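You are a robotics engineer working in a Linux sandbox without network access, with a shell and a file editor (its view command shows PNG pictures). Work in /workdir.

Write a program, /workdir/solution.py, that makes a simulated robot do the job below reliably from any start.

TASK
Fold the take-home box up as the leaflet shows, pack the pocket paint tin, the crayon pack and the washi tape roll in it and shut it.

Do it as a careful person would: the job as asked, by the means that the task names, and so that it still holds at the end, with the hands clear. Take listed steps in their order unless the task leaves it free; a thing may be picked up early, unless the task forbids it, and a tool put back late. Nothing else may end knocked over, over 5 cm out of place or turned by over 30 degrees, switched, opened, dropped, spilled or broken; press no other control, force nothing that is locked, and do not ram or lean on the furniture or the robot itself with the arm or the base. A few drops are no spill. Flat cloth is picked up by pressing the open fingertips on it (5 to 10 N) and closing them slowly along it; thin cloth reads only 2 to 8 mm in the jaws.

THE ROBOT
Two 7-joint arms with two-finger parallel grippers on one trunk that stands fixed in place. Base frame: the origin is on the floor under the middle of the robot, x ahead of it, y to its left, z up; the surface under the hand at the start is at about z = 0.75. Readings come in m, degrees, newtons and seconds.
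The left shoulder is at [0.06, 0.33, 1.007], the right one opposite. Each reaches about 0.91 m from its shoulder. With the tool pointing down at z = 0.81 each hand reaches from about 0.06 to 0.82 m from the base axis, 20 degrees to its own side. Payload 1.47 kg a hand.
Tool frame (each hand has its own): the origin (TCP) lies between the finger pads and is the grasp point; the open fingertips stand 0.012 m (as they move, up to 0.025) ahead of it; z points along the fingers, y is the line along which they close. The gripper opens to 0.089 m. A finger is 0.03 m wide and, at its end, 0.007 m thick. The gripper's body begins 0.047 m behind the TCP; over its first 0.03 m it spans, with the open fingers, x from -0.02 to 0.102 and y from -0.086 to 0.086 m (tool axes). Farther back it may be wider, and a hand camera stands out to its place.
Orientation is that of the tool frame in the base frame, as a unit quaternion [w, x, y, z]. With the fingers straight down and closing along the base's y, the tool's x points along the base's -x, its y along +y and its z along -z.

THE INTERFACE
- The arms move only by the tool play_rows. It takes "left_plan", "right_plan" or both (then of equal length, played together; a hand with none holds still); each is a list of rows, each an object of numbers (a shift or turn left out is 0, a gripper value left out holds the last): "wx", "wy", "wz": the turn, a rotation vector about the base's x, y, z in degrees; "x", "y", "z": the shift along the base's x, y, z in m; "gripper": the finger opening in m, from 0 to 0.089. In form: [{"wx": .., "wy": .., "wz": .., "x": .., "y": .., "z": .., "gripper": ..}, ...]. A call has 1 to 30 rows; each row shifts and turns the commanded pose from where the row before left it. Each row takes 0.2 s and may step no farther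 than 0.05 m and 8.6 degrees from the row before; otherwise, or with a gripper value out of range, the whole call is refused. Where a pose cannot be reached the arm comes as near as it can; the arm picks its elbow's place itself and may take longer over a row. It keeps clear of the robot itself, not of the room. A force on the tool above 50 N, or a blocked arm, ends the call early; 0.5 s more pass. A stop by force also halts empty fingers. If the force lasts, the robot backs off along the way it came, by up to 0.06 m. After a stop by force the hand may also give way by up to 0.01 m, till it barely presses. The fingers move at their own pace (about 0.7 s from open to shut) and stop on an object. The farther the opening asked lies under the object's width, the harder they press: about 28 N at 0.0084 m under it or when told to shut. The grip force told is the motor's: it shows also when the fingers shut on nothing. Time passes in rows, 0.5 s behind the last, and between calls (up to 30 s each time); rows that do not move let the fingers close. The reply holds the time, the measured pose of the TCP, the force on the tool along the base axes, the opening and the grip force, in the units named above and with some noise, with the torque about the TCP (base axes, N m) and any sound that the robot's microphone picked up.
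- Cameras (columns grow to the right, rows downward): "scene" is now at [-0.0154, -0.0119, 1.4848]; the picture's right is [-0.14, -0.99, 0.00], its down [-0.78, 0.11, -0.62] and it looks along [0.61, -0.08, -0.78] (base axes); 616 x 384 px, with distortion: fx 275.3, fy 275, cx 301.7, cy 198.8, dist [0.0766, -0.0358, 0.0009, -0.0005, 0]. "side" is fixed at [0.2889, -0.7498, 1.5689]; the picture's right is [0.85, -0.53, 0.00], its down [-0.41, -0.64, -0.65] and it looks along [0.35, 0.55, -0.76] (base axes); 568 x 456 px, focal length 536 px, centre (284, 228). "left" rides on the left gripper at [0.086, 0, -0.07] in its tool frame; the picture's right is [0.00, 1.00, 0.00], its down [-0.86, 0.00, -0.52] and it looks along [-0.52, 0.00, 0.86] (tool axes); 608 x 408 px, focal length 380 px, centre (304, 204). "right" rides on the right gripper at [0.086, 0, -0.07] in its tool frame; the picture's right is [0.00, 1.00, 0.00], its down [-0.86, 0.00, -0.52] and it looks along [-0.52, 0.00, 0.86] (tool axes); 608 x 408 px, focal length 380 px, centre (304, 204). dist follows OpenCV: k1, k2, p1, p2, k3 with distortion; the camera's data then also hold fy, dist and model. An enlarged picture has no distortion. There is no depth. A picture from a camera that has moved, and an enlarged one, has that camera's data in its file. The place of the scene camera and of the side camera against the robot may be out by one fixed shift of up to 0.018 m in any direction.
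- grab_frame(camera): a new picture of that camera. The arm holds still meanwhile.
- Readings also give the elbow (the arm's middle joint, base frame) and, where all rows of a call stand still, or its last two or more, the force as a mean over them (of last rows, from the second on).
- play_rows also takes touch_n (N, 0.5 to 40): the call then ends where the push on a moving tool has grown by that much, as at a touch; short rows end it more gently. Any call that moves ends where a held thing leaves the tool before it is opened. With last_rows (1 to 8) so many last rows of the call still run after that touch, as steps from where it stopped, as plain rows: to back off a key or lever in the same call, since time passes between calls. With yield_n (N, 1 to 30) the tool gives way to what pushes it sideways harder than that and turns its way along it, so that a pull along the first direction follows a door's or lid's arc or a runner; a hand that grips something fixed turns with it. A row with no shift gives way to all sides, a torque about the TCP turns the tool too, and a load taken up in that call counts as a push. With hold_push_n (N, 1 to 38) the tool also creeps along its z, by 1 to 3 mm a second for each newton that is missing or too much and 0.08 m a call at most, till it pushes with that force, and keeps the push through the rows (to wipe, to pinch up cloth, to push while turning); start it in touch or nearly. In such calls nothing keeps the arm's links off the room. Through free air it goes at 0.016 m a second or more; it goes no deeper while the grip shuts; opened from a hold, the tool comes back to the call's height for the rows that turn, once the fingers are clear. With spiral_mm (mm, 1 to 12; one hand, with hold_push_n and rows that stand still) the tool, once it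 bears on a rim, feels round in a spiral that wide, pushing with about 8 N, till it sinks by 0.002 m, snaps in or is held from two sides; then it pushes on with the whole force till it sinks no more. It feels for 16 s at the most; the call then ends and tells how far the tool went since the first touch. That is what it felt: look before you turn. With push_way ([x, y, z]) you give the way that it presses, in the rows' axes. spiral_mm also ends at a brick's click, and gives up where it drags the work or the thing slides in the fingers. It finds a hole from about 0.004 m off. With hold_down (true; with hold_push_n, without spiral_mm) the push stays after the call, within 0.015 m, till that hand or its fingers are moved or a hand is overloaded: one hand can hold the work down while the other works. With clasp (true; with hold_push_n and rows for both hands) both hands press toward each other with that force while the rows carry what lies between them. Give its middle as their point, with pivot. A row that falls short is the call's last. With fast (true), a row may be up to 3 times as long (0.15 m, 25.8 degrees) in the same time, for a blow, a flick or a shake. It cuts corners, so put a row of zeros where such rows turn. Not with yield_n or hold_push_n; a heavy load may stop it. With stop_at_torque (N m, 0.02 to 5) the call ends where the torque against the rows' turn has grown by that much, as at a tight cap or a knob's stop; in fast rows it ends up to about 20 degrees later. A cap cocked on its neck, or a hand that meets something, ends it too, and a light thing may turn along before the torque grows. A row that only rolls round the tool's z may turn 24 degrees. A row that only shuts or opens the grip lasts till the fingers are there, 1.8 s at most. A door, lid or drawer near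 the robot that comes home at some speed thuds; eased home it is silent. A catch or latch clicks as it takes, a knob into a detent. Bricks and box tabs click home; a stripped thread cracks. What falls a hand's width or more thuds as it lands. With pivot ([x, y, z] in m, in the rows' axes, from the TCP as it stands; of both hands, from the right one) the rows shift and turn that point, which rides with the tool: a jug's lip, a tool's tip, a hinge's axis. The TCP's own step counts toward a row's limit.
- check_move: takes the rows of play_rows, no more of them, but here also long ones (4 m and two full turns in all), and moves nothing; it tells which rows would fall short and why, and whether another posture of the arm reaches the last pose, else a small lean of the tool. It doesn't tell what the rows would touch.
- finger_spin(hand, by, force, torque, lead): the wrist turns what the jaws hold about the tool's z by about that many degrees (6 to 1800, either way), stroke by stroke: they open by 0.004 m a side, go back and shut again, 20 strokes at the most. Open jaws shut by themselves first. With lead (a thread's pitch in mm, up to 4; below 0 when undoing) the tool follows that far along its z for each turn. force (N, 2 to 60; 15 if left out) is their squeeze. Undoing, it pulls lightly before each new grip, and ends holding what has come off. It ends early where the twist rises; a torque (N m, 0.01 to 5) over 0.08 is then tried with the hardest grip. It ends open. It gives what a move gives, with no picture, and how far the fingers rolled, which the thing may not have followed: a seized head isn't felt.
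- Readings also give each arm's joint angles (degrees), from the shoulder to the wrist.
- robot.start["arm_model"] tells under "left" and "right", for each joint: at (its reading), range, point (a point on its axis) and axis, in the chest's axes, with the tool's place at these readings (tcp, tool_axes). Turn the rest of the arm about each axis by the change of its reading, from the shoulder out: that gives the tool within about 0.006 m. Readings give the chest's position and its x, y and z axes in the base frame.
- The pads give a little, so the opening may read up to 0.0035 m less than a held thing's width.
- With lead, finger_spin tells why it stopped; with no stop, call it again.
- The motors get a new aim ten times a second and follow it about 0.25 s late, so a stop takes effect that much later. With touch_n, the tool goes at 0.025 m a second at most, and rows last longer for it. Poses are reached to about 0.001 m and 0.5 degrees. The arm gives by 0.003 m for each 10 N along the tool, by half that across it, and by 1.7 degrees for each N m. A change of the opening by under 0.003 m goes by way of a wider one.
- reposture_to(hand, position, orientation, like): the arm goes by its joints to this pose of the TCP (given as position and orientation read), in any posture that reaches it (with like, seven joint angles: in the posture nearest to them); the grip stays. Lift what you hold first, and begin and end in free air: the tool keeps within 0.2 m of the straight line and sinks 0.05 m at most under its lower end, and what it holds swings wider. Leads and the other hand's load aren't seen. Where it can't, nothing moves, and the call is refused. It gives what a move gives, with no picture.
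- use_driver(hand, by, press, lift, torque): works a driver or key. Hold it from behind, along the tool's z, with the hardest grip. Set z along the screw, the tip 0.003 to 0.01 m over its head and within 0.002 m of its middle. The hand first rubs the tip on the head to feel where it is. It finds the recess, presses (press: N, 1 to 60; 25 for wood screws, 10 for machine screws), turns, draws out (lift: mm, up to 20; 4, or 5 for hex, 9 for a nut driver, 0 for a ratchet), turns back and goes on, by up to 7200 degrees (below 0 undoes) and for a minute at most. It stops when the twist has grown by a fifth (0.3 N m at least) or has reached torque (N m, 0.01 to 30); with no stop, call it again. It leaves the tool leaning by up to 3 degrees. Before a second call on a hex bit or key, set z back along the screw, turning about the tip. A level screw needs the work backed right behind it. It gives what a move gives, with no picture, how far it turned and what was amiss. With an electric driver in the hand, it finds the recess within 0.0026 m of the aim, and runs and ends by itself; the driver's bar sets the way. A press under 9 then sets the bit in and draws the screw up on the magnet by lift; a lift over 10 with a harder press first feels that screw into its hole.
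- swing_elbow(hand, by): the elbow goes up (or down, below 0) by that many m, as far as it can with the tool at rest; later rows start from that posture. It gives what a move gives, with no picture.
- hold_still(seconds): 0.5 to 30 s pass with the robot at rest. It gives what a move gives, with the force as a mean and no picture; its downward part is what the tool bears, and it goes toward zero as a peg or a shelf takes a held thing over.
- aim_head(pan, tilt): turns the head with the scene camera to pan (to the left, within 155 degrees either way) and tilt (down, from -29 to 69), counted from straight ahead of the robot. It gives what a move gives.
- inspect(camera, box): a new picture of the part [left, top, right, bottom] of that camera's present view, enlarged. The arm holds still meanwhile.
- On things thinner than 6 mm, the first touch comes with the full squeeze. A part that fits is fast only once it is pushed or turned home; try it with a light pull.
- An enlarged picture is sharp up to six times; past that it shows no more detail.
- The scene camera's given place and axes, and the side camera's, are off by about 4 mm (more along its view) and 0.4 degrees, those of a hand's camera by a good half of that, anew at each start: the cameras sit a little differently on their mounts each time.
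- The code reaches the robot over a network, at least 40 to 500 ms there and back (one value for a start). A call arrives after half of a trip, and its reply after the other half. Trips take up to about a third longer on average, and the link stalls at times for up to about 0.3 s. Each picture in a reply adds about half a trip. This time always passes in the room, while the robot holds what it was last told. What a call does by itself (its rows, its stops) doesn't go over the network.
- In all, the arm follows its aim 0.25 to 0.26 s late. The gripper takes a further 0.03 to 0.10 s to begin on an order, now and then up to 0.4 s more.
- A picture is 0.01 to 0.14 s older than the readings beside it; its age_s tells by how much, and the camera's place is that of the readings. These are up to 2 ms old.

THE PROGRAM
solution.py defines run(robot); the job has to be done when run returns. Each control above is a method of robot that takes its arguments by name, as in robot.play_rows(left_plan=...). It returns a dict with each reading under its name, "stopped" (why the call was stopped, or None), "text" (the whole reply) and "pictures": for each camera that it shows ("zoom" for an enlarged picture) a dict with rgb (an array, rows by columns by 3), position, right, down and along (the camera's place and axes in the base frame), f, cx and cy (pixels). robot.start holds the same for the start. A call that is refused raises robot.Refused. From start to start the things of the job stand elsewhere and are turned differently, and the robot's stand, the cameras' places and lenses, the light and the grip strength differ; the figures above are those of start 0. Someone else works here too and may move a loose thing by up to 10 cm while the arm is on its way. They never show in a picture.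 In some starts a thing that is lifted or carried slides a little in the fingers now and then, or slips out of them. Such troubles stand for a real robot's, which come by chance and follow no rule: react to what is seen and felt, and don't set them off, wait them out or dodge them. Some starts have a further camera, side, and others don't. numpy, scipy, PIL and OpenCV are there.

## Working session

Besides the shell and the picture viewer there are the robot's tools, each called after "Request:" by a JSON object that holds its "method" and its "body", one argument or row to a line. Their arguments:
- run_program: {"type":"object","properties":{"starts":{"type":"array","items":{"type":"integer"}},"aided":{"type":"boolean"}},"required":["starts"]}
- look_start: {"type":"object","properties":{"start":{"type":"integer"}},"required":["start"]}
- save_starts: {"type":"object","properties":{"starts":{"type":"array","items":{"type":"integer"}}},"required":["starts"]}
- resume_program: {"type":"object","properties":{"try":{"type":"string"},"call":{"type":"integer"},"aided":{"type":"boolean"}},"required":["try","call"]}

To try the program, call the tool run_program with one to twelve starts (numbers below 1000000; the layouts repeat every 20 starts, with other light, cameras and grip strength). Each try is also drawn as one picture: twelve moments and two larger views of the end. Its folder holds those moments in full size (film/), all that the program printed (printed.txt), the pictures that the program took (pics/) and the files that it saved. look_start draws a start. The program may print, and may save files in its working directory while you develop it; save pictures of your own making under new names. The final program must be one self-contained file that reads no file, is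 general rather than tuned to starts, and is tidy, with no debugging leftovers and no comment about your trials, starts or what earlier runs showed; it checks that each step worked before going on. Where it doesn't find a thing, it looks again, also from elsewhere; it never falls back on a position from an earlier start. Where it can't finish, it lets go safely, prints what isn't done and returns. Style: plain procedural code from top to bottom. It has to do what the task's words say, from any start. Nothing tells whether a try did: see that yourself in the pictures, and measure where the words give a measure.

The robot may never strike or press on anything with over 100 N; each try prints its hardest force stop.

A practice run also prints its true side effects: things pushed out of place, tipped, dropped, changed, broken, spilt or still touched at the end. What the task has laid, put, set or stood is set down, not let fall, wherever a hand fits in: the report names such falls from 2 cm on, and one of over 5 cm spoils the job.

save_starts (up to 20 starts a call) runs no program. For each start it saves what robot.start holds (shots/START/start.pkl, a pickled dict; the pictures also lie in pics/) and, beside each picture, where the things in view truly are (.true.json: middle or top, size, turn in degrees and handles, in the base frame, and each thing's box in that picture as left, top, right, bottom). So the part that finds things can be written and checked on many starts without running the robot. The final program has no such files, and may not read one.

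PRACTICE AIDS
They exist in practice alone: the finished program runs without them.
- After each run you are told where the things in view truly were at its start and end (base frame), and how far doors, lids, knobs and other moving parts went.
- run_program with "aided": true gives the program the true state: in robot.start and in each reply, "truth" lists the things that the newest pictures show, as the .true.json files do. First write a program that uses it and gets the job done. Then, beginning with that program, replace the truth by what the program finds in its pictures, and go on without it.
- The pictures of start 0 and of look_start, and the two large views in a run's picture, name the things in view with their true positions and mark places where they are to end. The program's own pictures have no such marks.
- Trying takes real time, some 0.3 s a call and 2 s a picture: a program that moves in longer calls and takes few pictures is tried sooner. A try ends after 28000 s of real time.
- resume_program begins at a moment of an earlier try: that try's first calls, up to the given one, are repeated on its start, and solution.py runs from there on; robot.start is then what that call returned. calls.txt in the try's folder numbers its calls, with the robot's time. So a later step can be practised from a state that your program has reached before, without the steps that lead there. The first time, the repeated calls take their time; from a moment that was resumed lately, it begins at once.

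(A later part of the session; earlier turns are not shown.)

```bash
cd /workdir; cat src/f_fold.py
```

```text
# ---------------------------------------------------------------- folding the tray

def edge_pose(yaw, way, crease, out, height):
    """Shut fingers, narrow side first, whose leading edge is this far out from a crease and this high."""
    way, upright = np.array([*way, 0.0]), rz(yaw) @ DOWN
    rotation = turn(np.cross(way, [0, 0, 1]), 2) @ upright
    return tips(np.array([*crease, height]) + way * out, rotation, 0, -15 * np.sign(upright[:, 0] @ way))


def prise(hand, yaw, way, crease, length, push, angles, curl=0.0):
    """Push hard on a flat panel's edge, from just outside it, and carry it up by friction.

    The edge follows its arc through the angles; a strip of several panels curls by some mm per degree."""
    outward, up = np.array([*way, 0]), np.array([0, 0, 1])

    def load(angle):
        bend = 200 / length * min(1, angle / 14)
        return outward * (push * cos(angle) + bend * sin(angle)) + up * (push * sin(angle) - bend * cos(angle))

    move(hand, [edge_pose(yaw, way, crease, length + 9, 6)])
    move(hand, [edge_pose(yaw, way, crease, length + out, -1) for out in (9, -4)], step=4)
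    give = compliance(hand)
    for _ in range(5):
        miss = load(0) + 3 * up - force(hand)
        if abs(miss @ outward) < 1.5 and abs(miss[2]) < 2:
            break
        move(hand, [shifted(hand, rz(model['yaw']) @ np.clip(-give @ miss, -4, 4))], step=2)
    if force(hand) @ outward < push / 2:
        raise RuntimeError('the edge was not felt')
    shifts = [(length - curl * angle) * (outward * cos(angle) + up * sin(angle)) - length * outward
              - give @ (load(angle) - load(0) - 3 * up * min(1, angle / 10)) for angle in angles]
    move(hand, [shifted(hand, rz(model['yaw']) @ shift) for shift in shifts], step=10)


def fold_side(number):
    """Fold a side up: prise it off the table, get a finger behind it and press it far over onto the base."""
    s = link['sides'][number]
    name = f'{SIDE[s]} side'

    def edge(x, height, y=-40):
        return edge_pose(180, (s, 0), (0, y), x, height)

    link['shapes'] = [{name: angle, **{f'{SIDE[s]} {end} ear': np.clip(1.8 * (66 - angle), -45, 0) for end in END.values()}}
                      for angle in range(0, 96, 5)]
    hold('left', 50, rx(-25) @ rz(180) @ DOWN, 28, (-s * 7, 0))
    if model[name] < 9:
        approach('right', [edge(146, 90, 35)])
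        prise('right', 180, (s, 0), (s * 81.4, 35), 53.4, 15, range(3, 46, 3))
        move('right', [edge(147, 30, 35)], step=15)
        stow('right')
        look([{name: angle} for angle in range(0, 51, 4)])
        if model[name] < 9:
            raise RuntimeError(f'the {name} did not come up')
    approach('right', [edge(146, 90)])
    move('right', [edge(143, 25), edge(143, 3)], step=25)
    move('right', [edge(x, z) for x, z in ((129, 3), (124, 10), (119, 18), (110, 27), (97, 34), (81, 38), (55, 40),
                                           (36, 38), (18, 21))], step=7)
    for _ in range(3):
        if tips_now('right')[2] > 26 and force('right')[2] < 32:
            depth = min(1.5 * (tips_now('right')[2] - 24.5), 6)
            move('right', [shifted('right', rz(model['yaw']) @ [-s * depth / 2, 0, -depth])], step=3)
    move('right', [edge(24, 45), edge(60, 58), edge(100, 70), edge(110, 110)], step=15)
    stow('right')
    look(link['shapes'])
    if model[name] < 74:
        raise RuntimeError(f'the {name} does not stand')


def slide_box():
    """Take the box by its standing side and slide it to the work pose."""
    for hand in aim:
        stow(hand)
    look()
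    if (np.abs(link['work'] - box_pose()) < (12, 15, 3)).all():
        return
    s, rotation = link['sides'][0], rz(-90) @ DOWN
    approach('right', [tips((s * 85, -30, 100), rotation, 34), tips((s * 85, -30, 26), rotation, 34)])
    move('right', [tips((s * 83, -30, 26), rotation)])
    grip('right', 0)
    if opening('right') < 1.5:
        raise RuntimeError(f'the {SIDE[s]} side is not in the fingers')
    track = []
    for state in np.linspace(box_pose(), link['work'], 8)[1:]:
        model.update(zip(('x', 'y', 'yaw'), state))
        track.append(tips((s * 81.4, -30, 26), rotation))
    move('right', track, step=12, swing=4)
    grip('right', 30)
    stow('right')
    look()
    if (np.abs(link['work'] - box_pose()) > (15, 20, 5)).any():
        raise RuntimeError('the box did not come along')


def fold_ear(hand, s, e, squeeze):
    """Sweep an ear into the box with one finger and pinch it toward its side to set the crease."""
    name, rotation = f'{SIDE[s]} {END[e]} ear', rz(90 * e) @ DOWN

    def finger(x, y, gap, z=22):
        return tips((s * (x + gap / 2), e * y, z), rotation, gap)

    link['shapes'] = [{name: angle} for angle in range(-40, 116, 5)]
    move(hand, [finger(80, 150, 10, 110), finger(140, 105, 10, 110), finger(140, 105, 10)])
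    move(hand, [finger(112, 115, 20), finger(90, 122, 35), finger(60, 122, 50), finger(36, 110, 62), finger(34, 75, 64),
                finger(43, 53, 80 - squeeze)], step=12)
    move(hand, [finger(83 - squeeze / 2 - gap / 2, 53, gap) for gap in (48, 36, 26, squeeze, squeeze)])
    move(hand, [finger(14, 53, 82)], step=8)
    move(hand, [finger(14, 53, 82, 110), tips((0, e * 190, 130), rotation, 50)])
    look(link['shapes'])
    if model[name] < 65:
        raise RuntimeError(f'the {name} did not stay in')


def fold_ears(e):
    """Fold in the two ears at one end. The back ears must rest square, or they would jam the back wall."""
    hand, holder = ('right', 'left') if e < 0 else ('left', 'right')
    stow(hand)
    hold(holder, 50 if e < 0 else -40, rx(25 * e) @ rz(180) @ DOWN, 14)
    approach(hand, [tips((0, e * 190, 130), rz(90 * e) @ DOWN, 50)])
    for s in SIDE:
        if model[f'{SIDE[s]} {END[e]} ear'] < 65:
            fold_ear(hand, s, e, 17 if e < 0 else 24)
    stow(hand)


def front_pose(y, z, lean, gap=0.0):
    """The left hand leaning over the front, with the inner face of its leading fingertip at (y, z)."""
    return tips((0, y + gap / 2 * cos(lean), z - gap / 2 * sin(lean)), rx(-lean) @ rz(180) @ DOWN, gap)


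def front_arc(angle, lean, radius, gap=0.0):
    return front_pose(86.6 + radius * cos(angle), 1.5 + radius * sin(angle), lean, gap)


def front_span(y, z, outer_y, outer_z):
    """Open fingers, one at (y, z) over the inner wall and the other on the front wall's outside."""
    return front_pose(y, z, np.degrees(np.arctan2(z - outer_z, outer_y - y)), np.hypot(z - outer_z, outer_y - y))


def front_shape(front, top, inner):
    return {'front wall': front, 'wall top': top, 'inner wall': inner}


def front_bend():
    return model['wall top'] + model['inner wall']


def bend_front():
    """Crease the flat front at the wall's top while its foot is still stiff, and then at its foot."""
    def edge(y, height):
        return edge_pose(90, (0, 1), (0, 0), y, height)

    approach('left', [edge(208, 90)])
    if front_bend() < 52:
        if model['front wall'] + front_bend() < 12:
            prise('left', 90, (0, 1), (0, 86.6), 111.4, 12, range(2, 37, 2), curl=0.2)
            move('left', [edge(207, 45)], step=15)
        move('left', [edge(207, 25), edge(207, 3)], step=25)
        move('left', [edge(*spot) for spot in ((193, 3), (191, 13), (187, 23), (181, 31), (173, 37), (162, 41))], step=4)
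        move('left', [edge(144, 42), edge(126, 39), edge(114, 32)], step=5)
        move('left', [edge(129, 42), edge(155, 42), edge(185, 42)], step=12)
        look([front_shape(a, b, b / 12) for a in range(0, 31, 6) for b in range(0, 80, 8)])
        if front_bend() < 52:
            raise RuntimeError('the top of the front wall is not creased')
    if model['front wall'] < 28:
        move('left', [edge(185, 30), edge(175, 6)])
        if model['front wall'] < 9:
            prise('left', 90, (0, 1), (0, 86.6), 55, 13, range(3, 40, 3))
        else:
            move('left', [edge(*spot) for spot in ((134, 3), (129, 10), (124, 18))], step=7)
        move('left', [edge(115, 31), edge(98, 36)], step=7)
        move('left', [edge(125, 36), edge(160, 45)], step=12)
        look([front_shape(a, b, 5) for a in range(8, 56, 6) for b in range(46, 80, 8)])
        if model['front wall'] < 28:
            raise RuntimeError('the front wall did not come up')
    move('left', [edge(175, 70)])


def roll_front():
    """Stand the front wall up with one finger and roll the inner wall down over the ears with the other."""
    move('left', [front_pose(170, 75, 50, 46), front_pose(140, 66, 50, 46)], step=20)
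    move('left', [front_arc(65, 50, 73, 46), front_arc(82, 52, 76, 46), front_span(72, 78, 100, 40)], step=8)
    for y, z, outer_z in ((48, 79, 40), (44, 66, 36), (43, 55, 32), (45, 44, 28), (49, 35, 24), (54, 27, 21), (55, 21, 18)):
        move('left', [front_span(y, z, 88.5, outer_z)], step=3)
    if tips_now('left')[2] > 30:
        raise RuntimeError('the inner wall is caught on an ear')
    move('left', [front_span(55, 12, 88, 12), front_span(54, 6, 88, 6)], step=3)
    for gap in (28, 20, 12, 4):
        move('left', [front_pose(88 - gap, 6, 0, gap)], step=3)
    move('left', [front_pose(83, 6, 0)], step=3)
    if not 7 < opening('left') < 12:
        raise RuntimeError('the inner wall does not lie against the ears')
    move('left', [front_pose(72, 6, 0, 22)], step=5)
    move('left', [front_pose(72, 80, 0, 22)])


def fold_front():
    """Raise the front wall, roll the inner wall over the ears and press until its tabs click into the base."""
    locked = {**front_shape(90, 90, 90), **{f'{SIDE[s]} {part}': 90 for s in SIDE for part in ('side', 'front ear')}}
    link['shapes'] = [locked, *(front_shape(0, b, 0) for b in (0, 10, 20, 30)),
                      *(front_shape(a, b, c) for a in (15, 25, 45) for b in (35, 50) for c in (5, 25, 45, 60))]
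    stow('left')
    hold('right', -40, rx(25) @ rz(180) @ DOWN, 24, (0, -3))
    if model['front wall'] < 80:
        bend_front()
        roll_front()
    else:
        approach('left', [front_pose(83, 110, 0)])
    move('left', [front_pose(82, 80, 0), front_pose(82, 64, 0)])
    move('left', [front_pose(82, 50, 0)], touch_n=4)
    for newtons in (22, 30):
        press('left', newtons)
    height = tips_now('left')[2]
    stow('left')
    look(link['shapes'])
    if model['front wall'] < 84 or height > 56.8:
        raise RuntimeError('the tabs are not in their slots')
```

```bash
cd /workdir; cat src/c_see.py src/d_survey.py
```

```text
# ---------------------------------------------------------------- seeing the box

def project(shot, points, state):
    """Pixel places of base-frame points, with the camera's mounting errors taken out."""
    error = np.array([state.get((shot['camera'], i), 0.0) for i in range(6)])
    axes = np.array([shot['right'], shot['down'], shot['along']]).T
    seen = ((points - np.array(shot['position']) * 1000) @ axes - error[:3]) @ turn(error[3:], 1)
    x, y = seen[..., 0] / seen[..., 2], seen[..., 1] / seen[..., 2]
    if shot.get('dist') is not None:
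        k1, k2, p1, p2, k3 = shot['dist']
        r2 = x * x + y * y
        scale = 1 + r2 * (k1 + r2 * (k2 + r2 * k3))
        x, y = (x * scale + 2 * p1 * x * y + p2 * (r2 + 2 * x * x), y * scale + 2 * p2 * x * y + p1 * (r2 + 2 * y * y))
    return np.stack([shot['cx'] + shot['f'] * x, shot['cy'] + shot.get('fy', shot['f']) * y], -1) - 0.5


def sample(image, pixels):
    pixels = pixels.astype(np.float32)
    return cv2.remap(image, pixels[..., 0], pixels[..., 1], cv2.INTER_LINEAR)


def sort_colours(shot, camera):
    """Add maps to a picture: 'kind' is 1 on card and -1 on the blue table, 'cut' is high on corrugated edges."""
    rgb = cv2.GaussianBlur(shot['rgb'].astype(np.float32), (0, 0), 0.8) + 4
    warmth, green = np.log(rgb[..., 0] / rgb[..., 2]), np.log(rgb[..., 1] / rgb[..., 2])
    lit = rgb.max(2) > 35
    bluish = lit & (warmth < -0.15) & (green < 0)
    if bluish.mean() > 0.03:
        warmth, green = warmth - np.median(warmth[bluish]) - 0.42, green - np.median(green[bluish]) - 0.14
    card = lit & (warmth > 0.28) & (green > 0.4 * warmth)
    table = lit & (warmth < -0.18) & (green < -0.02) & (rgb[..., 0] < 175)
    grey = shot['rgb'][..., :2].astype(np.float32).mean(2)
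    bright, dark = (cv2.morphologyEx(grey, way, np.ones((5, 5))) for way in (cv2.MORPH_CLOSE, cv2.MORPH_OPEN))
    cut = cv2.GaussianBlur((bright - dark) / (bright + 20) * (rgb[..., 0] - rgb[..., 2] > 10), (0, 0), 1.2)
    red, yellow = (rgb[..., 0] - rgb[..., 1]) / rgb.max(2), (rgb[..., 1] - rgb[..., 2]) / rgb.max(2)
    items = {'paint tin': (red < -0.22) & (red - yellow / 2 < -0.25) & (yellow < 0.25),
             'crayon pack': (yellow - red / 2 > 0.27) & (yellow > 0.27),
             'tape roll': (red > 0.07) & (yellow < 0.2 * red)}
    return dict(shot, camera=camera, kind=card.astype(np.float32) - table, red_less_blue=rgb[..., 0] - rgb[..., 2],
                cut=cut, **{name: (lit & colour).astype(np.float32) for name, colour in items.items()})


def mark_surroundings(shot):
    """Count what is dark and lies past the edge of the blue top as table too, since the box may overhang there."""
    rows, columns = np.indices(shot['kind'].shape)[..., None]
    rays = ((columns - shot['cx']) * shot['right'] + (rows - shot['cy']) * shot['down']) / shot['f'] + shot['along']
    eye, red = np.array(shot['position']) * 1000, shot['rgb'][..., 0]
    beyond = at_cells(link['table'], eye + rays * (TABLE - eye[2]) / np.minimum(rays[..., 2:], -0.01)) == 0
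    shot['kind'][beyond & (red < np.percentile(red * (shot['kind'] > 0), 95) / 2)] = -1
    return shot


def photo(camera):
    return sort_colours(call('grab_frame', camera=camera)['pictures'][camera], camera)


def close_up(points):
    """An enlarged picture from the scene camera that holds these base-frame points."""
    pixels = project(link['scene'], np.array(points), model)
    height, width = link['scene']['kind'].shape
    middle, half = (pixels.max(0) + pixels.min(0)) / 2, (pixels.max(0) - pixels.min(0)) / 2 + 8
    half = np.array([width, height]) * min(0.5, max(half[0] / width, half[1] / height, 1 / 12))
    middle = np.clip(middle, half, [width, height] - half)
    box = [int(round(value)) for value in (*(middle - half), *(middle + half))]
    return mark_surroundings(sort_colours(call('inspect', camera='scene', box=box)['pictures']['zoom'], 'scene'))


def corners(state):
    """The corners of each panel's two faces in the base frame."""
    return [np.array([(x, y, face) for x, y in PANELS[name][3]]) @ rotation.T + shift
            for name, (rotation, shift) in panel_frames(state).items() for face in (-1.5, 1.5)]


def silhouette(shot, state):
    mask = np.zeros(shot['kind'].shape, np.uint8)
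    for polygon in corners(state):
        cv2.fillPoly(mask, [np.round(project(shot, polygon, state) * 8).astype(np.int32)], 1, shift=3)
    return mask


def rim_points():
    """Points along all cut edges: the panel of each, its flat place, and its edge's direction and outward side."""
    outlines = [np.array(outline, np.float32) for _, _, _, outline in PANELS.values()]
    rim = []
    for number, outline in enumerate(outlines):
        sense = np.sign(cv2.contourArea(outline, oriented=True))
        for start, end in zip(outline, np.roll(outline, -1, 0)):
            length = np.linalg.norm(end - start)
            way = (end - start) / length
            out = np.array([way[1], -way[0]]) * sense
            for point in start + np.outer(np.arange(4, length - 3, 5), way):
                if all(cv2.pointPolygonTest(other, tuple(map(float, point + out)), False) < 0 for other in outlines):
                    rim.append((number, [*point, 0], [*way, 0], [*out, 0]))
    return (np.array(part) for part in zip(*rim))


RIM_PANEL, RIM_POINT, RIM_WAY, RIM_OUT = rim_points()


def rim_places(state, flat):
    rotations, shifts = (np.array(part)[RIM_PANEL] for part in zip(*panel_frames(state).values()))
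    return np.einsum('nij,nj->ni', rotations, flat) + shifts


def rim_pixels(shot, state, flat):
    return project(shot, rim_places(state, flat), state)


def facing(shot, state):
    """Which rim points lie on a raised cut face that is turned to the camera and that no panel hides."""
    eye, points = np.array(shot['position']) * 1000, rim_places(state, RIM_POINT)
    outward = rim_places(state, RIM_POINT + RIM_OUT) - points
    seen = (outward * (eye - points)).sum(1) > 0.55 * np.linalg.norm(eye - points, axis=1)
    seen &= points[:, 2] > TABLE + 10
    for name, (rotation, shift) in panel_frames(state).items():
        start, end = (points + outward - shift) @ rotation, (eye - shift) @ rotation
        share = start[:, 2:] / (start[:, 2:] - end[2])
        hit = (start + share * (end - start))[:, :2]
        within = (hit > np.min(PANELS[name][3], 0)) & (hit < np.max(PANELS[name][3], 0)) & (share > 0) & (share < 1)
        seen &= ~within.all(1)
    return seen


def likeness(shot, state):
    """How well the box in this state explains the picture's card and cut edges."""
    pixels = rim_pixels(shot, state, RIM_POINT)[facing(shot, state), None]
    score = (silhouette(shot, state) * shot['kind']).sum()
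    if len(pixels):
        cut = sample(cv2.dilate(shot['cut'], np.ones((5, 5))), pixels)
        score += 700 * ((np.minimum(cut, 0.35) - 0.15) * (sample(shot['kind'], pixels) > 0)).sum()
    return score


def peaks(profiles, wanted):
    """For each row, how far its highest wanted value lies from the middle, and that value."""
    rows, heights = np.arange(len(profiles)), profiles * wanted
    best = np.clip(np.argmax(heights, 1), 1, profiles.shape[1] - 2)
    before, peak, after = (profiles[rows, best + i] for i in (-1, 0, 1))
    fine = np.clip((before - after) / np.minimum(2 * (before + after - 2 * peak), -1e-6), -1, 1)
    return best + fine - profiles.shape[1] // 2, heights.max(1)


def match_rim(shot, span):
    """Pair the model's rim with steps from card to table, or with cut edges where card lies before card."""
    pixels = rim_pixels(shot, model, RIM_POINT)
    way, out, up = (rim_pixels(shot, model, RIM_POINT + step) - pixels for step in (RIM_WAY, RIM_OUT, [0, 0, 1]))
    normal = way[:, ::-1] * [1, -1] / np.linalg.norm(way, axis=1)[:, None]
    normal *= np.where((normal * out).sum(1) < 0, -1, 1)[:, None]
    flat = RIM_POINT + np.outer(np.sign((normal * up).sum(1)), [0, 0, 1.5])
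    beyond = rim_pixels(shot, model, flat) + 3 * normal
    outer = sample(silhouette(shot, model).astype(np.float32), beyond[:, None])[:, 0] < 0.3
    flat[~outer, 2] = 0
    pixels = rim_pixels(shot, model, flat)
    lines = pixels[:, None] + np.arange(-span - 4, span + 5)[:, None] * normal[:, None]
    kind, colour, cut = (sample(shot[name], lines) for name in ('kind', 'red_less_blue', 'cut'))
    step_at, step = peaks(colour[:, 3:-5] - colour[:, 5:-3], (kind[:, :-8] > 0.5) * (kind[:, 8:] < -0.5))
    ridge_at, ridge = peaks(cut[:, 4:-4], (kind[:, :-8] > 0.5) * (kind[:, 8:] > 0.5))
    good = np.where(outer, step > 8, facing(shot, model) & (ridge > 0.18))
    return flat, normal, pixels + np.where(outer, step_at, ridge_at)[:, None] * normal, good


def fit_model(shots, spreads, spans=(14, 8, 4, 4)):
    """Fit the model's named values, each within its spread, to the pictures. Tells how many rim points agree."""
    keys, prior = list(spreads), np.array([model[key] for key in spreads])
    spread = np.array(list(spreads.values()), float)
    for span in spans:
        matches = [match_rim(shot, span) for shot in shots]

        def misses(values):
            state = {**model, **dict(zip(keys, values))}
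            return np.concatenate([((rim_pixels(shot, state, flat) - found) * normal).sum(1)[good]
                                   for shot, (flat, normal, found, good) in zip(shots, matches)])

        values = np.array([model[key] for key in keys])
        miss = misses(values)
        slopes = np.array([(misses(values + nudge) - miss) / 0.05 for nudge in np.eye(len(keys)) * 0.05]).T
        step = np.zeros(len(keys))
        for _ in range(6):
            weighted = slopes.T / (1 + ((miss + slopes @ step) / (span / 4)) ** 2) / 4
            step = np.linalg.solve(weighted @ slopes + np.diag(spread ** -2),
                                   (prior - values) / spread ** 2 - weighted @ miss)
        model.update(zip(keys, values + step))
    return int((np.abs(miss + slopes @ step) < 2).sum())


# The table from above, in cells of CELL mm: rows run along x, columns along y.
CELL = 3.0
GRID = np.stack(np.meshgrid(np.arange(100, 1100, CELL), np.arange(-1000, 750, CELL), indexing='ij'), -1)


def from_above(shot, image, height=0.0):
    points = np.dstack([GRID, np.full(GRID.shape[:2], TABLE + height)])
    return sample(image, project(shot, points, model))


def cells(polygons):
    """The cells that these polygons in the base frame cover."""
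    mask = np.zeros(GRID.shape[:2], np.uint8)
    for polygon in polygons:
        places = (np.array(polygon)[:, :2] - GRID[0, 0])[:, ::-1] / CELL
        cv2.fillPoly(mask, [np.round(places * 8).astype(np.int32)], 1, shift=3)
    return mask


def shadow(shot, polygons):
    """The cells that these polygons hide from the camera."""
    eye = np.array(shot['position']) * 1000
    return cells([eye + (polygon - eye) * (eye[2] - TABLE) / (eye[2] - polygon[:, 2:]) for polygon in polygons])


def distance_from(mask):
    return cv2.distanceTransform((mask == 0).astype(np.uint8), cv2.DIST_L2, 5) * CELL


def at_cells(image, points):
    return map_coordinates(image, np.moveaxis(points[..., :2] - GRID[0, 0], -1, 0) / CELL, order=1)


def find_table(shot):
    """The cells of the table top: the hull of the large blue patches."""
    blue = (from_above(shot, shot['kind']) < -0.5).astype(np.uint8)
    _, labels, sizes, _ = cv2.connectedComponentsWithStats(cv2.morphologyEx(blue, cv2.MORPH_OPEN, np.ones((7, 7))))
    areas = sizes[1:, cv2.CC_STAT_AREA]
    patches = np.isin(labels, 1 + np.flatnonzero(areas > 0.15 * areas.max(initial=0))).astype(np.uint8)
    if not patches.any():
        return patches
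    return cv2.fillConvexPoly(np.zeros_like(patches), cv2.convexHull(cv2.findNonZero(patches)), 1)


def search_box(shot, yaws):
    """Find the box anywhere on the table, in its present shape, at one of these turns."""
    seen = from_above(shot, shot['kind']) * link['table']
    home, best = np.array([model['x'], model['y']]), -np.inf
    for yaw in yaws:
        mask = shadow(shot, corners({**model, 'yaw': yaw}))
        left, top, width, height = cv2.boundingRect(mask)
        scores = cv2.matchTemplate(seen, mask[top:top + height, left:left + width].astype(np.float32), cv2.TM_CCORR)
        _, score, _, (column, row) = cv2.minMaxLoc(scores)
        if score > best:
            best, found = score, (*(home + np.array([row - top, column - left]) * CELL), yaw)
    model.update(zip(('x', 'y', 'yaw'), found))


def fit_box(shot, guesses):
    """Fit the box to a picture, from the likeliest of these guesses at crease angles. Tells whether they agree."""
    for _ in range(2):
        model.update(max(guesses, key=lambda guess: likeness(shot, {**model, **guess})))
        spreads = {name: 4.0 if abs(model[name]) > 1 else 0.1 for name in PANELS if name != 'base'}
        agreeing = fit_model([shot], {'x': 6, 'y': 6, 'yaw': 2, **spreads}, (14, 8, 4))
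    return agreeing >= 30 and (shot['kind'][silhouette(shot, model) > 0] < 0).mean() < 0.06


def look(guesses=({},)):
    """Measure the box again, and search the table for it if it is not where it was."""
    for _ in range(2):
        if fit_box(close_up(np.vstack([polygon for guess in guesses for polygon in corners({**model, **guess})])),
                   guesses):
            return
        search_box(photo('scene'), model['yaw'] + np.arange(-30, 31, 3))
    raise RuntimeError('the box does not look as it should')


def find_item(shot, name):
    """The item's place and turn (x, y, yaw) in the base frame, or None if the picture does not show it whole."""
    length, width, height, _ = ITEMS[name]
    coarse = (from_above(shot, shot[name], height) > 0.4) & (distance_from(link['table']) < 30)
    _, labels = cv2.connectedComponents(cv2.dilate(coarse.astype(np.uint8), np.ones((3, 3))))
    areas = np.bincount(labels[coarse], minlength=1)
    for label in [label for label in np.argsort(-areas)[:4] if areas[label] > 20]:
        patch = GRID[labels == label].mean(0) + np.stack(np.meshgrid(np.arange(-80, 80), np.arange(-80, 80)), -1)
        pixels = project(shot, np.dstack([patch, np.full((160, 160), TABLE + height)]), model)
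        fine = cv2.morphologyEx((sample(shot[name], pixels) > 0.5).astype(np.uint8), cv2.MORPH_OPEN, np.ones((3, 3)))
        fine = (fine > 0) & (at_cells((labels == label).astype(np.float32), patch) > 0.1)
        if not fine.any():
            continue
        middle, sizes, yaw = cv2.minAreaRect(patch[fine].astype(np.float32))
        extra = np.array([max(sizes) - length, min(sizes) - width])
        if extra.min() > -9 and extra.max() < 25:
            # The item's walls show on the camera's side only, so its top is measured from the other side.
            yaw += 90 * (sizes[0] < sizes[1])
            axes = rz(yaw)[:2, :2]
            view = (middle - np.array(shot['position'][:2]) * 1000) @ axes
            return np.array([*(middle + axes @ (np.clip(view / 30, -1, 1) * np.maximum(extra, 0) / 2)), yaw])
    return None


# ---------------------------------------------------------------- finding things and making room

def find_blank():
    """Find the flat blank, and learn the cameras' mounting errors from views of it all round."""
    for hand in aim:
        stow(hand)
    for pan, tilt in ((-8, 55), (-25, 50), (10, 50)):
        call('aim_head', pan=pan, tilt=tilt)
        link['scene'] = photo('scene')
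        link['table'] = find_table(link['scene'])
        search_box(link['scene'], range(-60, 61, 3))
        if fit_model([link['scene']], {'x': 30, 'y': 30, 'yaw': 5}, (4, 4, 3)) > 100:
            break
    else:
        raise RuntimeError('the blank was not found')
    shots = []
    for yaw in (-90, -180, -270):
        rotation = rz(yaw - model['yaw']) @ DOWN
        move('right', [tips(rotation[:, 0] * (30 if yaw == -180 else 80) + [0, 0, 240], rotation, 89)], step=45)
        settle('right')
        shots.append(photo('right'))
    stow('right')
    scene = close_up(np.vstack(corners(model)))
    fit_model(shots, {'x': 30, 'y': 30, 'yaw': 2}, (50, 30, 16, 10))
    fit_model([scene], {('scene', i): 15 for i in range(3)}, (30, 16, 8))
    spreads = {'x': 10, 'y': 10, 'yaw': 1}
    spreads.update({('right', i): 2.0 if i < 3 else 0.25 for i in range(6)})
    spreads.update({('scene', i): 15.0 if i < 3 else 0.4 for i in range(6)})
    if fit_model([scene, *shots], spreads, (10, 6, 4, 3)) < 300:
        raise RuntimeError('the cameras do not agree on the blank')
    link['scene'] = photo('scene')
    link['table'] = find_table(link['scene'])


def locate(name):
    """Look for an item: from the head, beside the box and then all over the table, and then from the left hand."""
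    x, y = model['x'], model['y']
    for middle, half in (((x, y + 270), 200), ((x + 150, y + 330), 130), ((x - 60, y + 330), 130), ((x, y), 200),
                         ((x + 150, y + 150), 130), ((x, y + 500), 200), ((x, y - 300), 250)):
        place = find_item(close_up([(middle[0] + dx, middle[1] + dy, TABLE)
                                    for dx in (-half, half) for dy in (-half, half)]), name)
        if place is not None:
            return place
    for spot in ((400, 200), (550, 200), (480, 0)):
        move('left', [(np.array([*spot, TABLE + 290]), rz(20) @ DOWN, 89)])
        settle('left')
        place = find_item(photo('left'), name)
        if place is not None:
            return place
    raise RuntimeError(f'the {name} was not found')


def item_outline(name, place, height=0.0):
    length, width = ITEMS[name][:2]
    outline = np.array([(x * length / 2, y * width / 2, 0) for x, y in ((1, 1), (1, -1), (-1, -1), (-1, 1))])
    return outline @ rz(place[2]).T + [place[0], place[1], TABLE + height]


def item_radius(name):
    length, width = ITEMS[name][:2]
    return np.hypot(length, width) / 2 if length > width else length / 2


def placed(points, poses):
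    """Points in box coordinates as they would lie in the base frame for each pose (x, y, yaw) of the box."""
    points, poses = np.array(points, float), np.array(poses, float)[:, None]
    c, s = cos(poses[..., 2]), sin(poses[..., 2])
    return np.stack([poses[..., 0] + c * points[:, 0] - s * points[:, 1],
                     poses[..., 1] + s * points[:, 0] + c * points[:, 1]], -1)


def box_pose():
    return np.array([model['x'], model['y'], model['yaw']])


def obstacle_distance(places):
    """For each cell, how far it is from anything on the table that is neither the box nor an item."""
    shot = photo('scene')
    known = shadow(shot, corners(model) + [item_outline(name, place, height)
                                           for name, place in places.items() for height in (0, 19)])
    other = (from_above(shot, shot['kind']) > -0.5) & (link['table'] > 0) & (distance_from(known) > 9)
    return distance_from(cv2.morphologyEx(other.astype(np.uint8), cv2.MORPH_OPEN, np.ones((7, 7))))


def choose_work_pose(clearance, places):
    """The pose of the box that both arms reach best, on the table, clear of the leaflet and near where it lies."""
    poses = np.array([(x, y, yaw) for x in range(340, 621, 10) for y in range(-200, 101, 10)
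                      for yaw in range(-10, 11, 2)] + [box_pose()], float)
    cost = (np.linalg.norm(poses[:, :2] - box_pose()[:2], axis=1) / 40) ** 2 + (poses[:, 2] / 5) ** 2
    wrists = {'right': [(160, 35), (140, -110), (-145, -105), (0, -580), (-175, -375), (150, -490)],
              'left': [(140, 110), (0, 225), (0, 53), (32, -27)]}
    for hand, points in wrists.items():
        reach = np.linalg.norm(placed(points, poses) - SHOULDER[hand][:2], axis=-1)
        cost += ((np.maximum(reach - 630, 0) / 5) ** 2 + (np.maximum(245 - reach, 0) / 4) ** 2).sum(1)
    far_edge = [(185, y) for y in range(-120, 121, 30)] + [(110, -200), (110, -290), (0, 235), (0, -400)]
    cost += (np.maximum(25 - at_cells(clearance, placed(far_edge, poses)).min(1), 0) / 2) ** 2
    inside = distance_from(1 - link['table']) - distance_from(link['table'])
    support = at_cells(inside, placed(PANELS['base'][3] + [(0, 200), (0, -330)], poses))
    cost += (np.maximum(35 - support.min(1), 0) / 1.5) ** 2
    for name, place in places.items():
        offset = place[:2] - poses[:, :2]
        across = offset[:, 0] * cos(poses[:, 2]) + offset[:, 1] * sin(poses[:, 2])
        along = offset[:, 1] * cos(poses[:, 2]) - offset[:, 0] * sin(poses[:, 2])
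        cost += 10 * ((along < 260 + item_radius(name)) & (np.abs(across) < 160 + item_radius(name)))
    return poses[np.argmin(cost)]


def make_room():
    """Choose where to fold the box, and move the items that lie in the way there or too far out."""
    places = {name: locate(name) for name in ITEMS}
    clearance = obstacle_distance(places)
    link['work'] = choose_work_pose(clearance, places)
    cramped = np.linalg.norm((from_box((-147, -40, 0)) - SHOULDER['right'])[:2]) < 255
    link['sides'] = (1, -1) if cramped else (-1, 1)
    track = np.linspace(box_pose(), link['work'], 30)
    blank = both_halves([(138, -350), (138, 148), (85, 205)])
    room = both_halves([(150, -440), (160, 160), (95, 225), (45, 260)])
    from_work = distance_from(cells([*placed(blank, track), *placed(room, track[-1:])]))
    reach = np.linalg.norm(GRID - SHOULDER['left'][:2], axis=-1)
    inside = distance_from(1 - link['table'])
    for name in sorted(ITEMS, key=lambda name: -at_cells(from_work, places[name][None])[0]):
        if (from_work[cells([item_outline(name, places[name])]) > 0].min() > 3
                and at_cells(reach.astype(np.float32), places[name][None])[0] < 690):
            continue
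        radius = item_radius(name)
        slack = np.minimum.reduce([from_work - radius, inside - radius, clearance - radius - 50, 660 - reach,
                                   reach - 250, *(np.linalg.norm(GRID - place[:2], axis=-1) - radius - 15
                                                  - item_radius(other) for other, place in places.items()
                                                  if other != name)])
        score = np.minimum(slack, 12) - np.linalg.norm(GRID - places[name][:2], axis=-1) / 100
        if slack.max() < -15:
            raise RuntimeError(f'there is no room to put the {name} aside')
        spot = GRID[np.unravel_index(np.argmax(score), score.shape)]
        places[name] = transfer(name, places, np.array([*spot, places[name][2]]), 0)
    stow('left')
```

```bash
cd /workdir; cat src/e_items.py src/g_lid.py src/z_run.py
```

```text
# ---------------------------------------------------------------- handling the items

def grasp_pose(name, place, others):
    """The yaw, lean and roll of the left hand that reach an item, as upright and clear of others as can be."""
    length, width = ITEMS[name][:2]
    best = (np.inf, None)
    for yaw in 30 + (place[2] + np.arange(0, 360, 180 if length > width else 20) - 30) % 360:
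        fingers = place[:2] + np.outer([-1, 1], rz(yaw)[:2, 1]) * (width / 2 + 15)
        crowd = sum(max(0, item_radius(other) + 20 - np.linalg.norm(fingers - spot[:2], axis=1).min())
                    for other, spot in others.items() if other != name)
        for lean in (0, 10, -10, 20, -20, 30):
            for roll in (0, 10, -10, 18, -18):
                wrist = [*place[:2], TABLE + 60] - 271 * (rz(yaw) @ ry(lean) @ rx(roll) @ DOWN)[:, 2]
                cost = (abs(lean) + 3 * abs(roll) + crowd + abs(yaw - 140) / 30
                        + 5 * max(0, np.linalg.norm(wrist - SHOULDER['left']) - 680))
                if yaw < 290 and cost < best[0]:
                    best = (cost, (yaw, lean, roll))
    return best[1]


def over(point, height, yaw, lean, roll, gap):
    """The waypoint that has the left fingertips at the right level for an item whose underside is at this height."""
    rotation = rz(yaw) @ ry(lean) @ rx(roll) @ DOWN
    level = TABLE + height + 5 + 13 * abs(sin(lean)) + gap / 2 * abs(sin(roll))
    return np.array([*point[:2], level]) - rotation[:, 2] * finger_length(gap), rotation, gap


def pick(name, place, others):
    """Find the item again from just above it and take it. Tells where it lay and how the hand holds it."""
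    width = ITEMS[name][1]
    for _ in range(4):
        grasp = grasp_pose(name, place, others)
        move('left', [over(place, 100, *grasp, 80)], step=45)
        settle('left')
        seen = find_item(photo('left'), name)
        if seen is None:
            stow('left')
            seen = locate(name)
        moved, place = np.linalg.norm(seen[:2] - place[:2]), seen
        if moved < 15:
            break
    else:
        raise RuntimeError(f'the {name} does not lie still under the hand')
    if width < ITEMS[name][0]:
        grasp = (grasp[0] + (place[2] - grasp[0] + 90) % 180 - 90, *grasp[1:])
    floor = 3 if np.abs(to_box([*place[:2], TABLE])).max() < 80 else 0
    gap = width + (10 if floor else 24)
    move('left', [over(place, height, *grasp, gap) for height in (100, 60, 26 + floor)], step=30)
    if move('left', [over(place, floor, *grasp, gap)], step=5, touch_n=5) == 'touched':
        raise RuntimeError(f'the fingers met something over the {name}')
    grip('left', width - 10)
    if not width - 6 < opening('left') < width + 4:
        grip('left', gap)
        raise RuntimeError(f'the {name} is not in the fingers')
    return place, grasp


def transfer(name, places, goal, floor):
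    """Carry an item to a goal (x, y, yaw) on the table (floor 0) or in the box (floor 3). Tells where it ends."""
    width, place = ITEMS[name][1], places[name]
    for _ in range(4):
        try:
            place, (yaw, lean, roll) = pick(name, place, places)
            end_yaw = yaw if not floor else min(goal[2] + np.array([0, 180]), key=lambda a: abs(a - yaw))

            def carried(point, height, at_yaw, at_roll=0):
                return (*over(point, height, at_yaw, lean, at_roll, width)[:2], None)

            top = 67 if floor else 32
            way = goal[:2] - place[:2]
            rim = goal[:2] - way * min(1, 200 / max(np.linalg.norm(way), 1))
            if move('left', [carried(place, 32, yaw, roll), carried(rim, top, yaw), carried(goal, top, end_yaw),
                             carried(goal, floor + 24, end_yaw)], step=20) == 'lost':
                raise RuntimeError(f'the {name} slipped out')
            move('left', [carried(goal, floor - 4, end_yaw)], step=2.5, touch_n=3)
            grip('left', width + 7)
            move('left', [shifted('left', -aim['left'][1][:, 2] * 25), over(goal, 110, end_yaw, lean, 0, width + 7)], 25)
            grip('left', 80)
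            place = find_item(photo('left'), name)
        except RuntimeError as trouble:
            print(f'Trying again: {trouble}.')
            if link['now']['left_gripper_force'] > 5 and opening('left') > width - 8:
                move('left', [shifted('left', [0, 0, -tips_now('left')[2]])], step=3, touch_n=3)
                grip('left', width + 10)
            place = None
        if place is None:
            stow('left')
            place = locate(name)
        if np.linalg.norm(place[:2] - goal[:2]) < (12 if floor else 20):
            return place
    raise RuntimeError(f'the {name} could not be moved')


def pack():
    """Set the three items down side by side in the box, clear of where the wings and the flap will go."""
    for hand in aim:
        stow(hand)
    places = {name: locate(name) for name in ITEMS}
    look()
    for name, (_, _, _, spot) in ITEMS.items():
        goal = np.array([*from_box((*spot, 0))[:2], model['yaw'] + 90])
        if np.linalg.norm(places[name][:2] - goal[:2]) > 12:
            places[name] = transfer(name, places, goal, 3)
    stow('left')


# ---------------------------------------------------------------- folding the lid and shutting it

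def lid_point(back, lid, along, off=0.0):
    """The (y, z) of a spot along the lid and off its inner face, for these angles of back wall and lid."""
    slope = back + lid
    return (-86.6 - 52.8 * cos(back) - along * cos(slope) + off * sin(slope),
            1.5 + 52.8 * sin(back) + along * sin(slope) + off * cos(slope))


def slanted(y, z, dip, gap=0.0):
    """The right hand pointing at the box from behind, dipping by an angle, its lower fingertip at (y, z)."""
    return tips((0, y + gap / 2 * sin(dip), z + gap / 2 * cos(dip)), rx(90 - dip) @ rz(180) @ DOWN, gap)


def lid_slope(along=130):
    """The angle at which the lid stands open, as seen from the foot of the back wall."""
    y, z = lid_point(model['back wall'], model['lid'], along)
    return np.degrees(np.arctan2(z - 1.5, -86.6 - y))


def open_lid_shapes():
    return [{'back wall': slope * 0.7, 'lid': slope * 0.3} for slope in range(0, 70, 3)]


def hold_for_lid():
    stow('right')
    hold('left', -20, rx(-20) @ rz(270) @ DOWN, 30, gap=58)


def raise_back():
    """Scoop the lid up, take it by the flap and swing it upright, which creases the foot of the back wall."""
    def at(slope, dip, gap, radius=236):
        return slanted(*lid_point(slope, 0, radius - 52.8, -2), dip, gap)

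    link['shapes'] = open_lid_shapes()
    hold_for_lid()
    if lid_slope(205) < 3:
        approach('right', [edge_pose(-90, (0, -1), (0, 0), 356, 90)])
        prise('right', -90, (0, -1), (0, -86.6), 260.4, 12, (*range(1, 7), *range(8, 36, 2)), curl=0.1)
        move('right', [edge_pose(-90, (0, -1), (0, 0), 359, 116), slanted(-420, 110, 45, 75)], step=15)
        look([{'lid': angle} for angle in range(0, 20, 2)])
        if lid_slope(205) < 3:
            raise RuntimeError('the lid did not come up')
    else:
        approach('right', [slanted(-420, 110, 45, 75)])
    move('right', [slanted(-410, 6, 45, 75)])
    move('right', [slanted(-325, 6, 45, 75), *(at(slope, 45, 75) for slope in (10, 20, 30, 40))], step=20)
    move('right', [at(40, 45, gap) for gap in (55, 35, 15, 4)])
    grip('right', 0)
    if opening('right') < 1.5:
        raise RuntimeError('the flap is not in the fingers')
    move('right', [at(40, 43, 0, 249)], step=4)
    move('right', [at(slope, slope + 1, 0, 251) for slope in (50, 60, 70, 80, 87, 92, 80, 65, 50, 38)], step=20)
    grip('right', 40)
    move('right', [shifted('right', -aim['right'][1][:, 2] * 70)])
    stow('right')
    look(link['shapes'])
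    if lid_slope() < 22:
        raise RuntimeError('the back wall fell flat again')


def wing_pose(s, slope, along, out, up, pitch, splay, gap, edge=0.0):
    """The right hand at a wing: its tips along the lid, out from the wing's crease and up from the lid's face.

    The jaws close at right angles to a wing that stands at pitch; the fingers point down the crease, splayed."""
    down_crease, face = np.array([0, cos(slope), -sin(slope)]), np.array([0, sin(slope), cos(slope)])
    across = cos(pitch) * np.array([s, 0, 0]) + sin(pitch) * face
    z = cos(splay) * down_crease - sin(splay) * across
    x = s * (sin(splay) * down_crease + cos(splay) * across)
    point = np.array([s * (77 + out), -86.6, 1.5]) - along * down_crease + up * face
    return tips(point, np.stack([x, np.cross(z, x), z], 1), gap, -s * edge)


def fold_wing(s):
    """Twist a wing up between the fingers, then pinch it nearly flat onto the lid so that it rests square."""
    name = f'{SIDE[s]} wing'
    link['shapes'] = [{name: angle} for angle in (92, 67, *range(0, 85, 10))]
    hold_for_lid()
    rest = lid_slope()

    def fork(angle, splay, gap, slope=rest, along=161, radius=22, up=0):
        return wing_pose(s, slope, along, radius * cos(angle), radius * sin(angle) + up, angle, splay, gap)

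    def jaws(out, up, pitch, splay, gap, slope=rest, along=160):
        return wing_pose(s, slope, along, out - gap / 2 * sin(pitch), up + gap / 2 * cos(pitch), pitch, splay, gap, 15)

    if model[name] < 55:
        start = model[name]
        approach('right', [fork(start, 12, 70, along=240, radius=32, up=90), fork(start, 12, 70, along=230, radius=32),
                           fork(start, 15, 70)])
        move('right', [fork(start, 15, 5)])
        grip('right', 5)
        move('right', [fork(angle, min(45, 15 + angle / 3), 5, min(50, rest + angle / 2.5))
                       for angle in (15, 30, 45, 60, 75, 90, 105, 118, 130) if angle > start], step=10, swing=5)
        move('right', [fork(110, 45, 5, 45), fork(90, 45, 5, 40), fork(72, 40, 5)], swing=6)
        move('right', [fork(72, 40, 30)])
        move('right', [fork(72, 40, 30, along=210, radius=80), jaws(35, 20, 20, 10, 38, along=200)])
        look([{name: angle} for angle in (67, *range(0, 60, 10))])
        if model[name] < 55:
            raise RuntimeError(f'the {name} did not come up')
    else:
        approach('right', [jaws(35, 110, 20, 10, 38, along=200), jaws(35, 20, 20, 10, 38, along=200)])
    lifted = rest + 15
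    move('right', [jaws(30, -30, -25, 10, 38, along=170), jaws(-3, -25, -25, 10, 38)])
    move('right', [jaws(-3, -2, -25, 12, 38), jaws(-3, -2, -25, 15, 38, lifted)], step=15)
    move('right', [jaws(-12, -2, -5, 22, 35, lifted), jaws(-36, -2, 0, 30, 35, lifted)], step=5, swing=4)
    move('right', [jaws(-36, -2, 0, 30, 12, lifted)], step=3)
    grip('right', 12)
    move('right', [jaws(-36, -2, 0, 30, gap, lifted) for gap in (30, 50, 70)])
    move('right', [jaws(-36, -2, 0, 30, 70, rest + 3), jaws(12, -6, 0, 20, 70, along=170),
                   jaws(15, -6, 0, 15, 70, along=260)], step=20)
    stow('right')
    look([{name: angle} for angle in (92, *range(50, 85, 5))])
    if model[name] < 83:
        raise RuntimeError(f'the {name} does not stand square')


def fold_flap():
    """Twist the flap in, but only so far that it stays springy: its push on the front wall keeps the lid shut."""
    link['shapes'] = [{'flap': angle} for angle in range(0, 81, 5)]
    hold_for_lid()
    rest, start = lid_slope(163), model['flap']
    lead = model['back wall'] + model['lid'] - rest

    def fork(slope, angle, gap=5, twist=5, radius=22):
        y, z = lid_point(slope, 0, 163.1)
        dip = slope + angle
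        return slanted(y - radius * cos(dip) - gap / 2 * sin(dip), z + radius * sin(dip) - gap / 2 * cos(dip),
                       dip + twist, gap)

    start += lead
    approach('right', [fork(rest, start, 70, 0, 90), fork(rest, start, 70, 0)])
    move('right', [fork(rest, start, 5, 0)])
    grip('right', 5)
    move('right', [fork(slope, angle) for slope, angle in ((rest, start + 15), (32, 60), (27, 80), (22, 100), (20, 112))],
         step=12)
    move('right', [fork(25, 90, twist=0), fork(rest, 62, twist=0)])
    move('right', [fork(rest, 62, 30, 0), fork(rest, 62, 30, 0, 100), slanted(-330, 270, 80, 30)])
    stow('right')
    look(link['shapes'])
    if model['flap'] < 40:
        raise RuntimeError('the flap did not stay bent')


def shut_lid():
    """Push the lid over while the left hand stops the box, tuck the flap in behind the front wall, press it home."""
    def corner(slope):
        y, z = lid_point(slope, 0, 165)
        return slanted(y - 8, z - 30, 80)

    def clamp(ajar, gap=80, least_dip=40):
        """One finger on the lid, which is ajar by an angle, and the other behind the back wall."""
        y, z = lid_point(88, 92 - ajar, 70, -2)
        dip = max(least_dip, np.degrees(np.arcsin(np.clip((y + 89.5) / gap, -1, 1)))) if gap > 70 else least_dip
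        return slanted(y - gap * sin(dip), z - gap * cos(dip), dip, gap)

    def pusher(y, z, lean=0):
        return tips((0, y, z), rx(-lean) @ rz(270) @ DOWN, 80, -15)

    link['shapes'] = [{'back wall': back, 'lid': lid} for back in range(20, 91, 10) for lid in range(5, 96, 10)]
    for hand in aim:
        stow(hand)
    look()
    approach('left', [pusher(125, 120, 35), pusher(113, 43, 35), pusher(89, 43, 35)])
    first = min(lid_slope(163) - 5, 80)
    approach('right', [slanted(-330, 260, 80), slanted(-330, corner(first)[0][2] - TABLE - 30, 80), corner(first)])
    move('right', [corner(slope) for slope in np.linspace(first, 90, 7)], step=15)
    move('right', [slanted(*lid_point(84, 16, 125, -5), 65), clamp(70, 0, 50),
                   *(clamp(66, gap, 42) for gap in (20, 40, 60, 80))], step=12)
    move('right', [clamp(ajar) for ajar in (60, 52, 45, 38, 30, 22)], step=8)
    model.update({'back wall': 90, 'lid': 67})
    look()
    move('left', [pusher(110, 60, 25), pusher(118, 74)], step=15)
    move('left', [pusher(102, 72), pusher(92, 65), pusher(82, 60), pusher(72, 59)], step=4)
    move('right', [clamp(ajar) for ajar in (17, 12, 9)], step=3)
    move('left', [pusher(95, 62), pusher(95, 110), pusher(35, 110), pusher(35, 85)], step=20)
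    move('left', [pusher(35, 56)], step=4, touch_n=12)
    rise('left', 120)
    move('right', [shifted('right', -aim['right'][1][:, 2] * 100)], step=20)
    for hand in aim:
        stow(hand)
    look([{'back wall': 88, 'lid': angle, 'flap': 87} for angle in range(92, 30, -4)])
    if model['back wall'] + model['lid'] < 174:
        raise RuntimeError('the lid did not stay shut')


# ---------------------------------------------------------------- the job

STEPS = [
    ('find the blank', find_blank, ()),
    ('make room', make_room, ()),
    ('fold the first side', fold_side, (0,)),
    ('slide the box within reach', slide_box, ()),
    ('fold the second side', fold_side, (1,)),
    ('fold the back ears', fold_ears, (-1,)),
    ('fold the front ears', fold_ears, (1,)),
    ('fold and lock the front wall', fold_front, ()),
    ('raise the back wall', raise_back, ()),
    ('fold the near wing', fold_wing, (-1,)),
    ('fold the far wing', fold_wing, (1,)),
    ('fold the flap', fold_flap, ()),
    ('pack the items', pack, ()),
    ('shut the lid', shut_lid, ()),
]


def let_go():
    """Open whatever the fingers hold and take both hands clear."""
    for hand in aim:
        for _ in range(3):
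            try:
                if opening(hand) > 1.5:
                    grip(hand, min(opening(hand) + 30, 89))
                stow(hand)
                break
            except (RuntimeError, link['robot'].Refused) as trouble:
                print(f'Clearing the {hand} hand: {trouble}.')


def run(robot):
    link.update(robot=robot, now=robot.start)
    aim.update({hand: pose(hand) for hand in SHOULDER})
    model.update({name: 0.0 for name in PANELS}, x=500.0, y=-100.0, yaw=0.0)
    model.update({(camera, i): 0.0 for camera in ('scene', 'right') for i in range(6)})
    for number, (title, step, arguments) in enumerate(STEPS):
        link['shapes'] = []
        for attempt in range(4):
            try:
                if attempt and link['shapes']:
                    look(link['shapes'])
                step(*arguments)
                break
            except (RuntimeError, robot.Refused) as trouble:
                print(f'Could not {title}: {trouble}.')
                let_go()
        else:
            print('Not done: ' + ', '.join(title for title, _, _ in STEPS[number:]) + '.')
            return
    print('The box is folded, packed and shut.')
```

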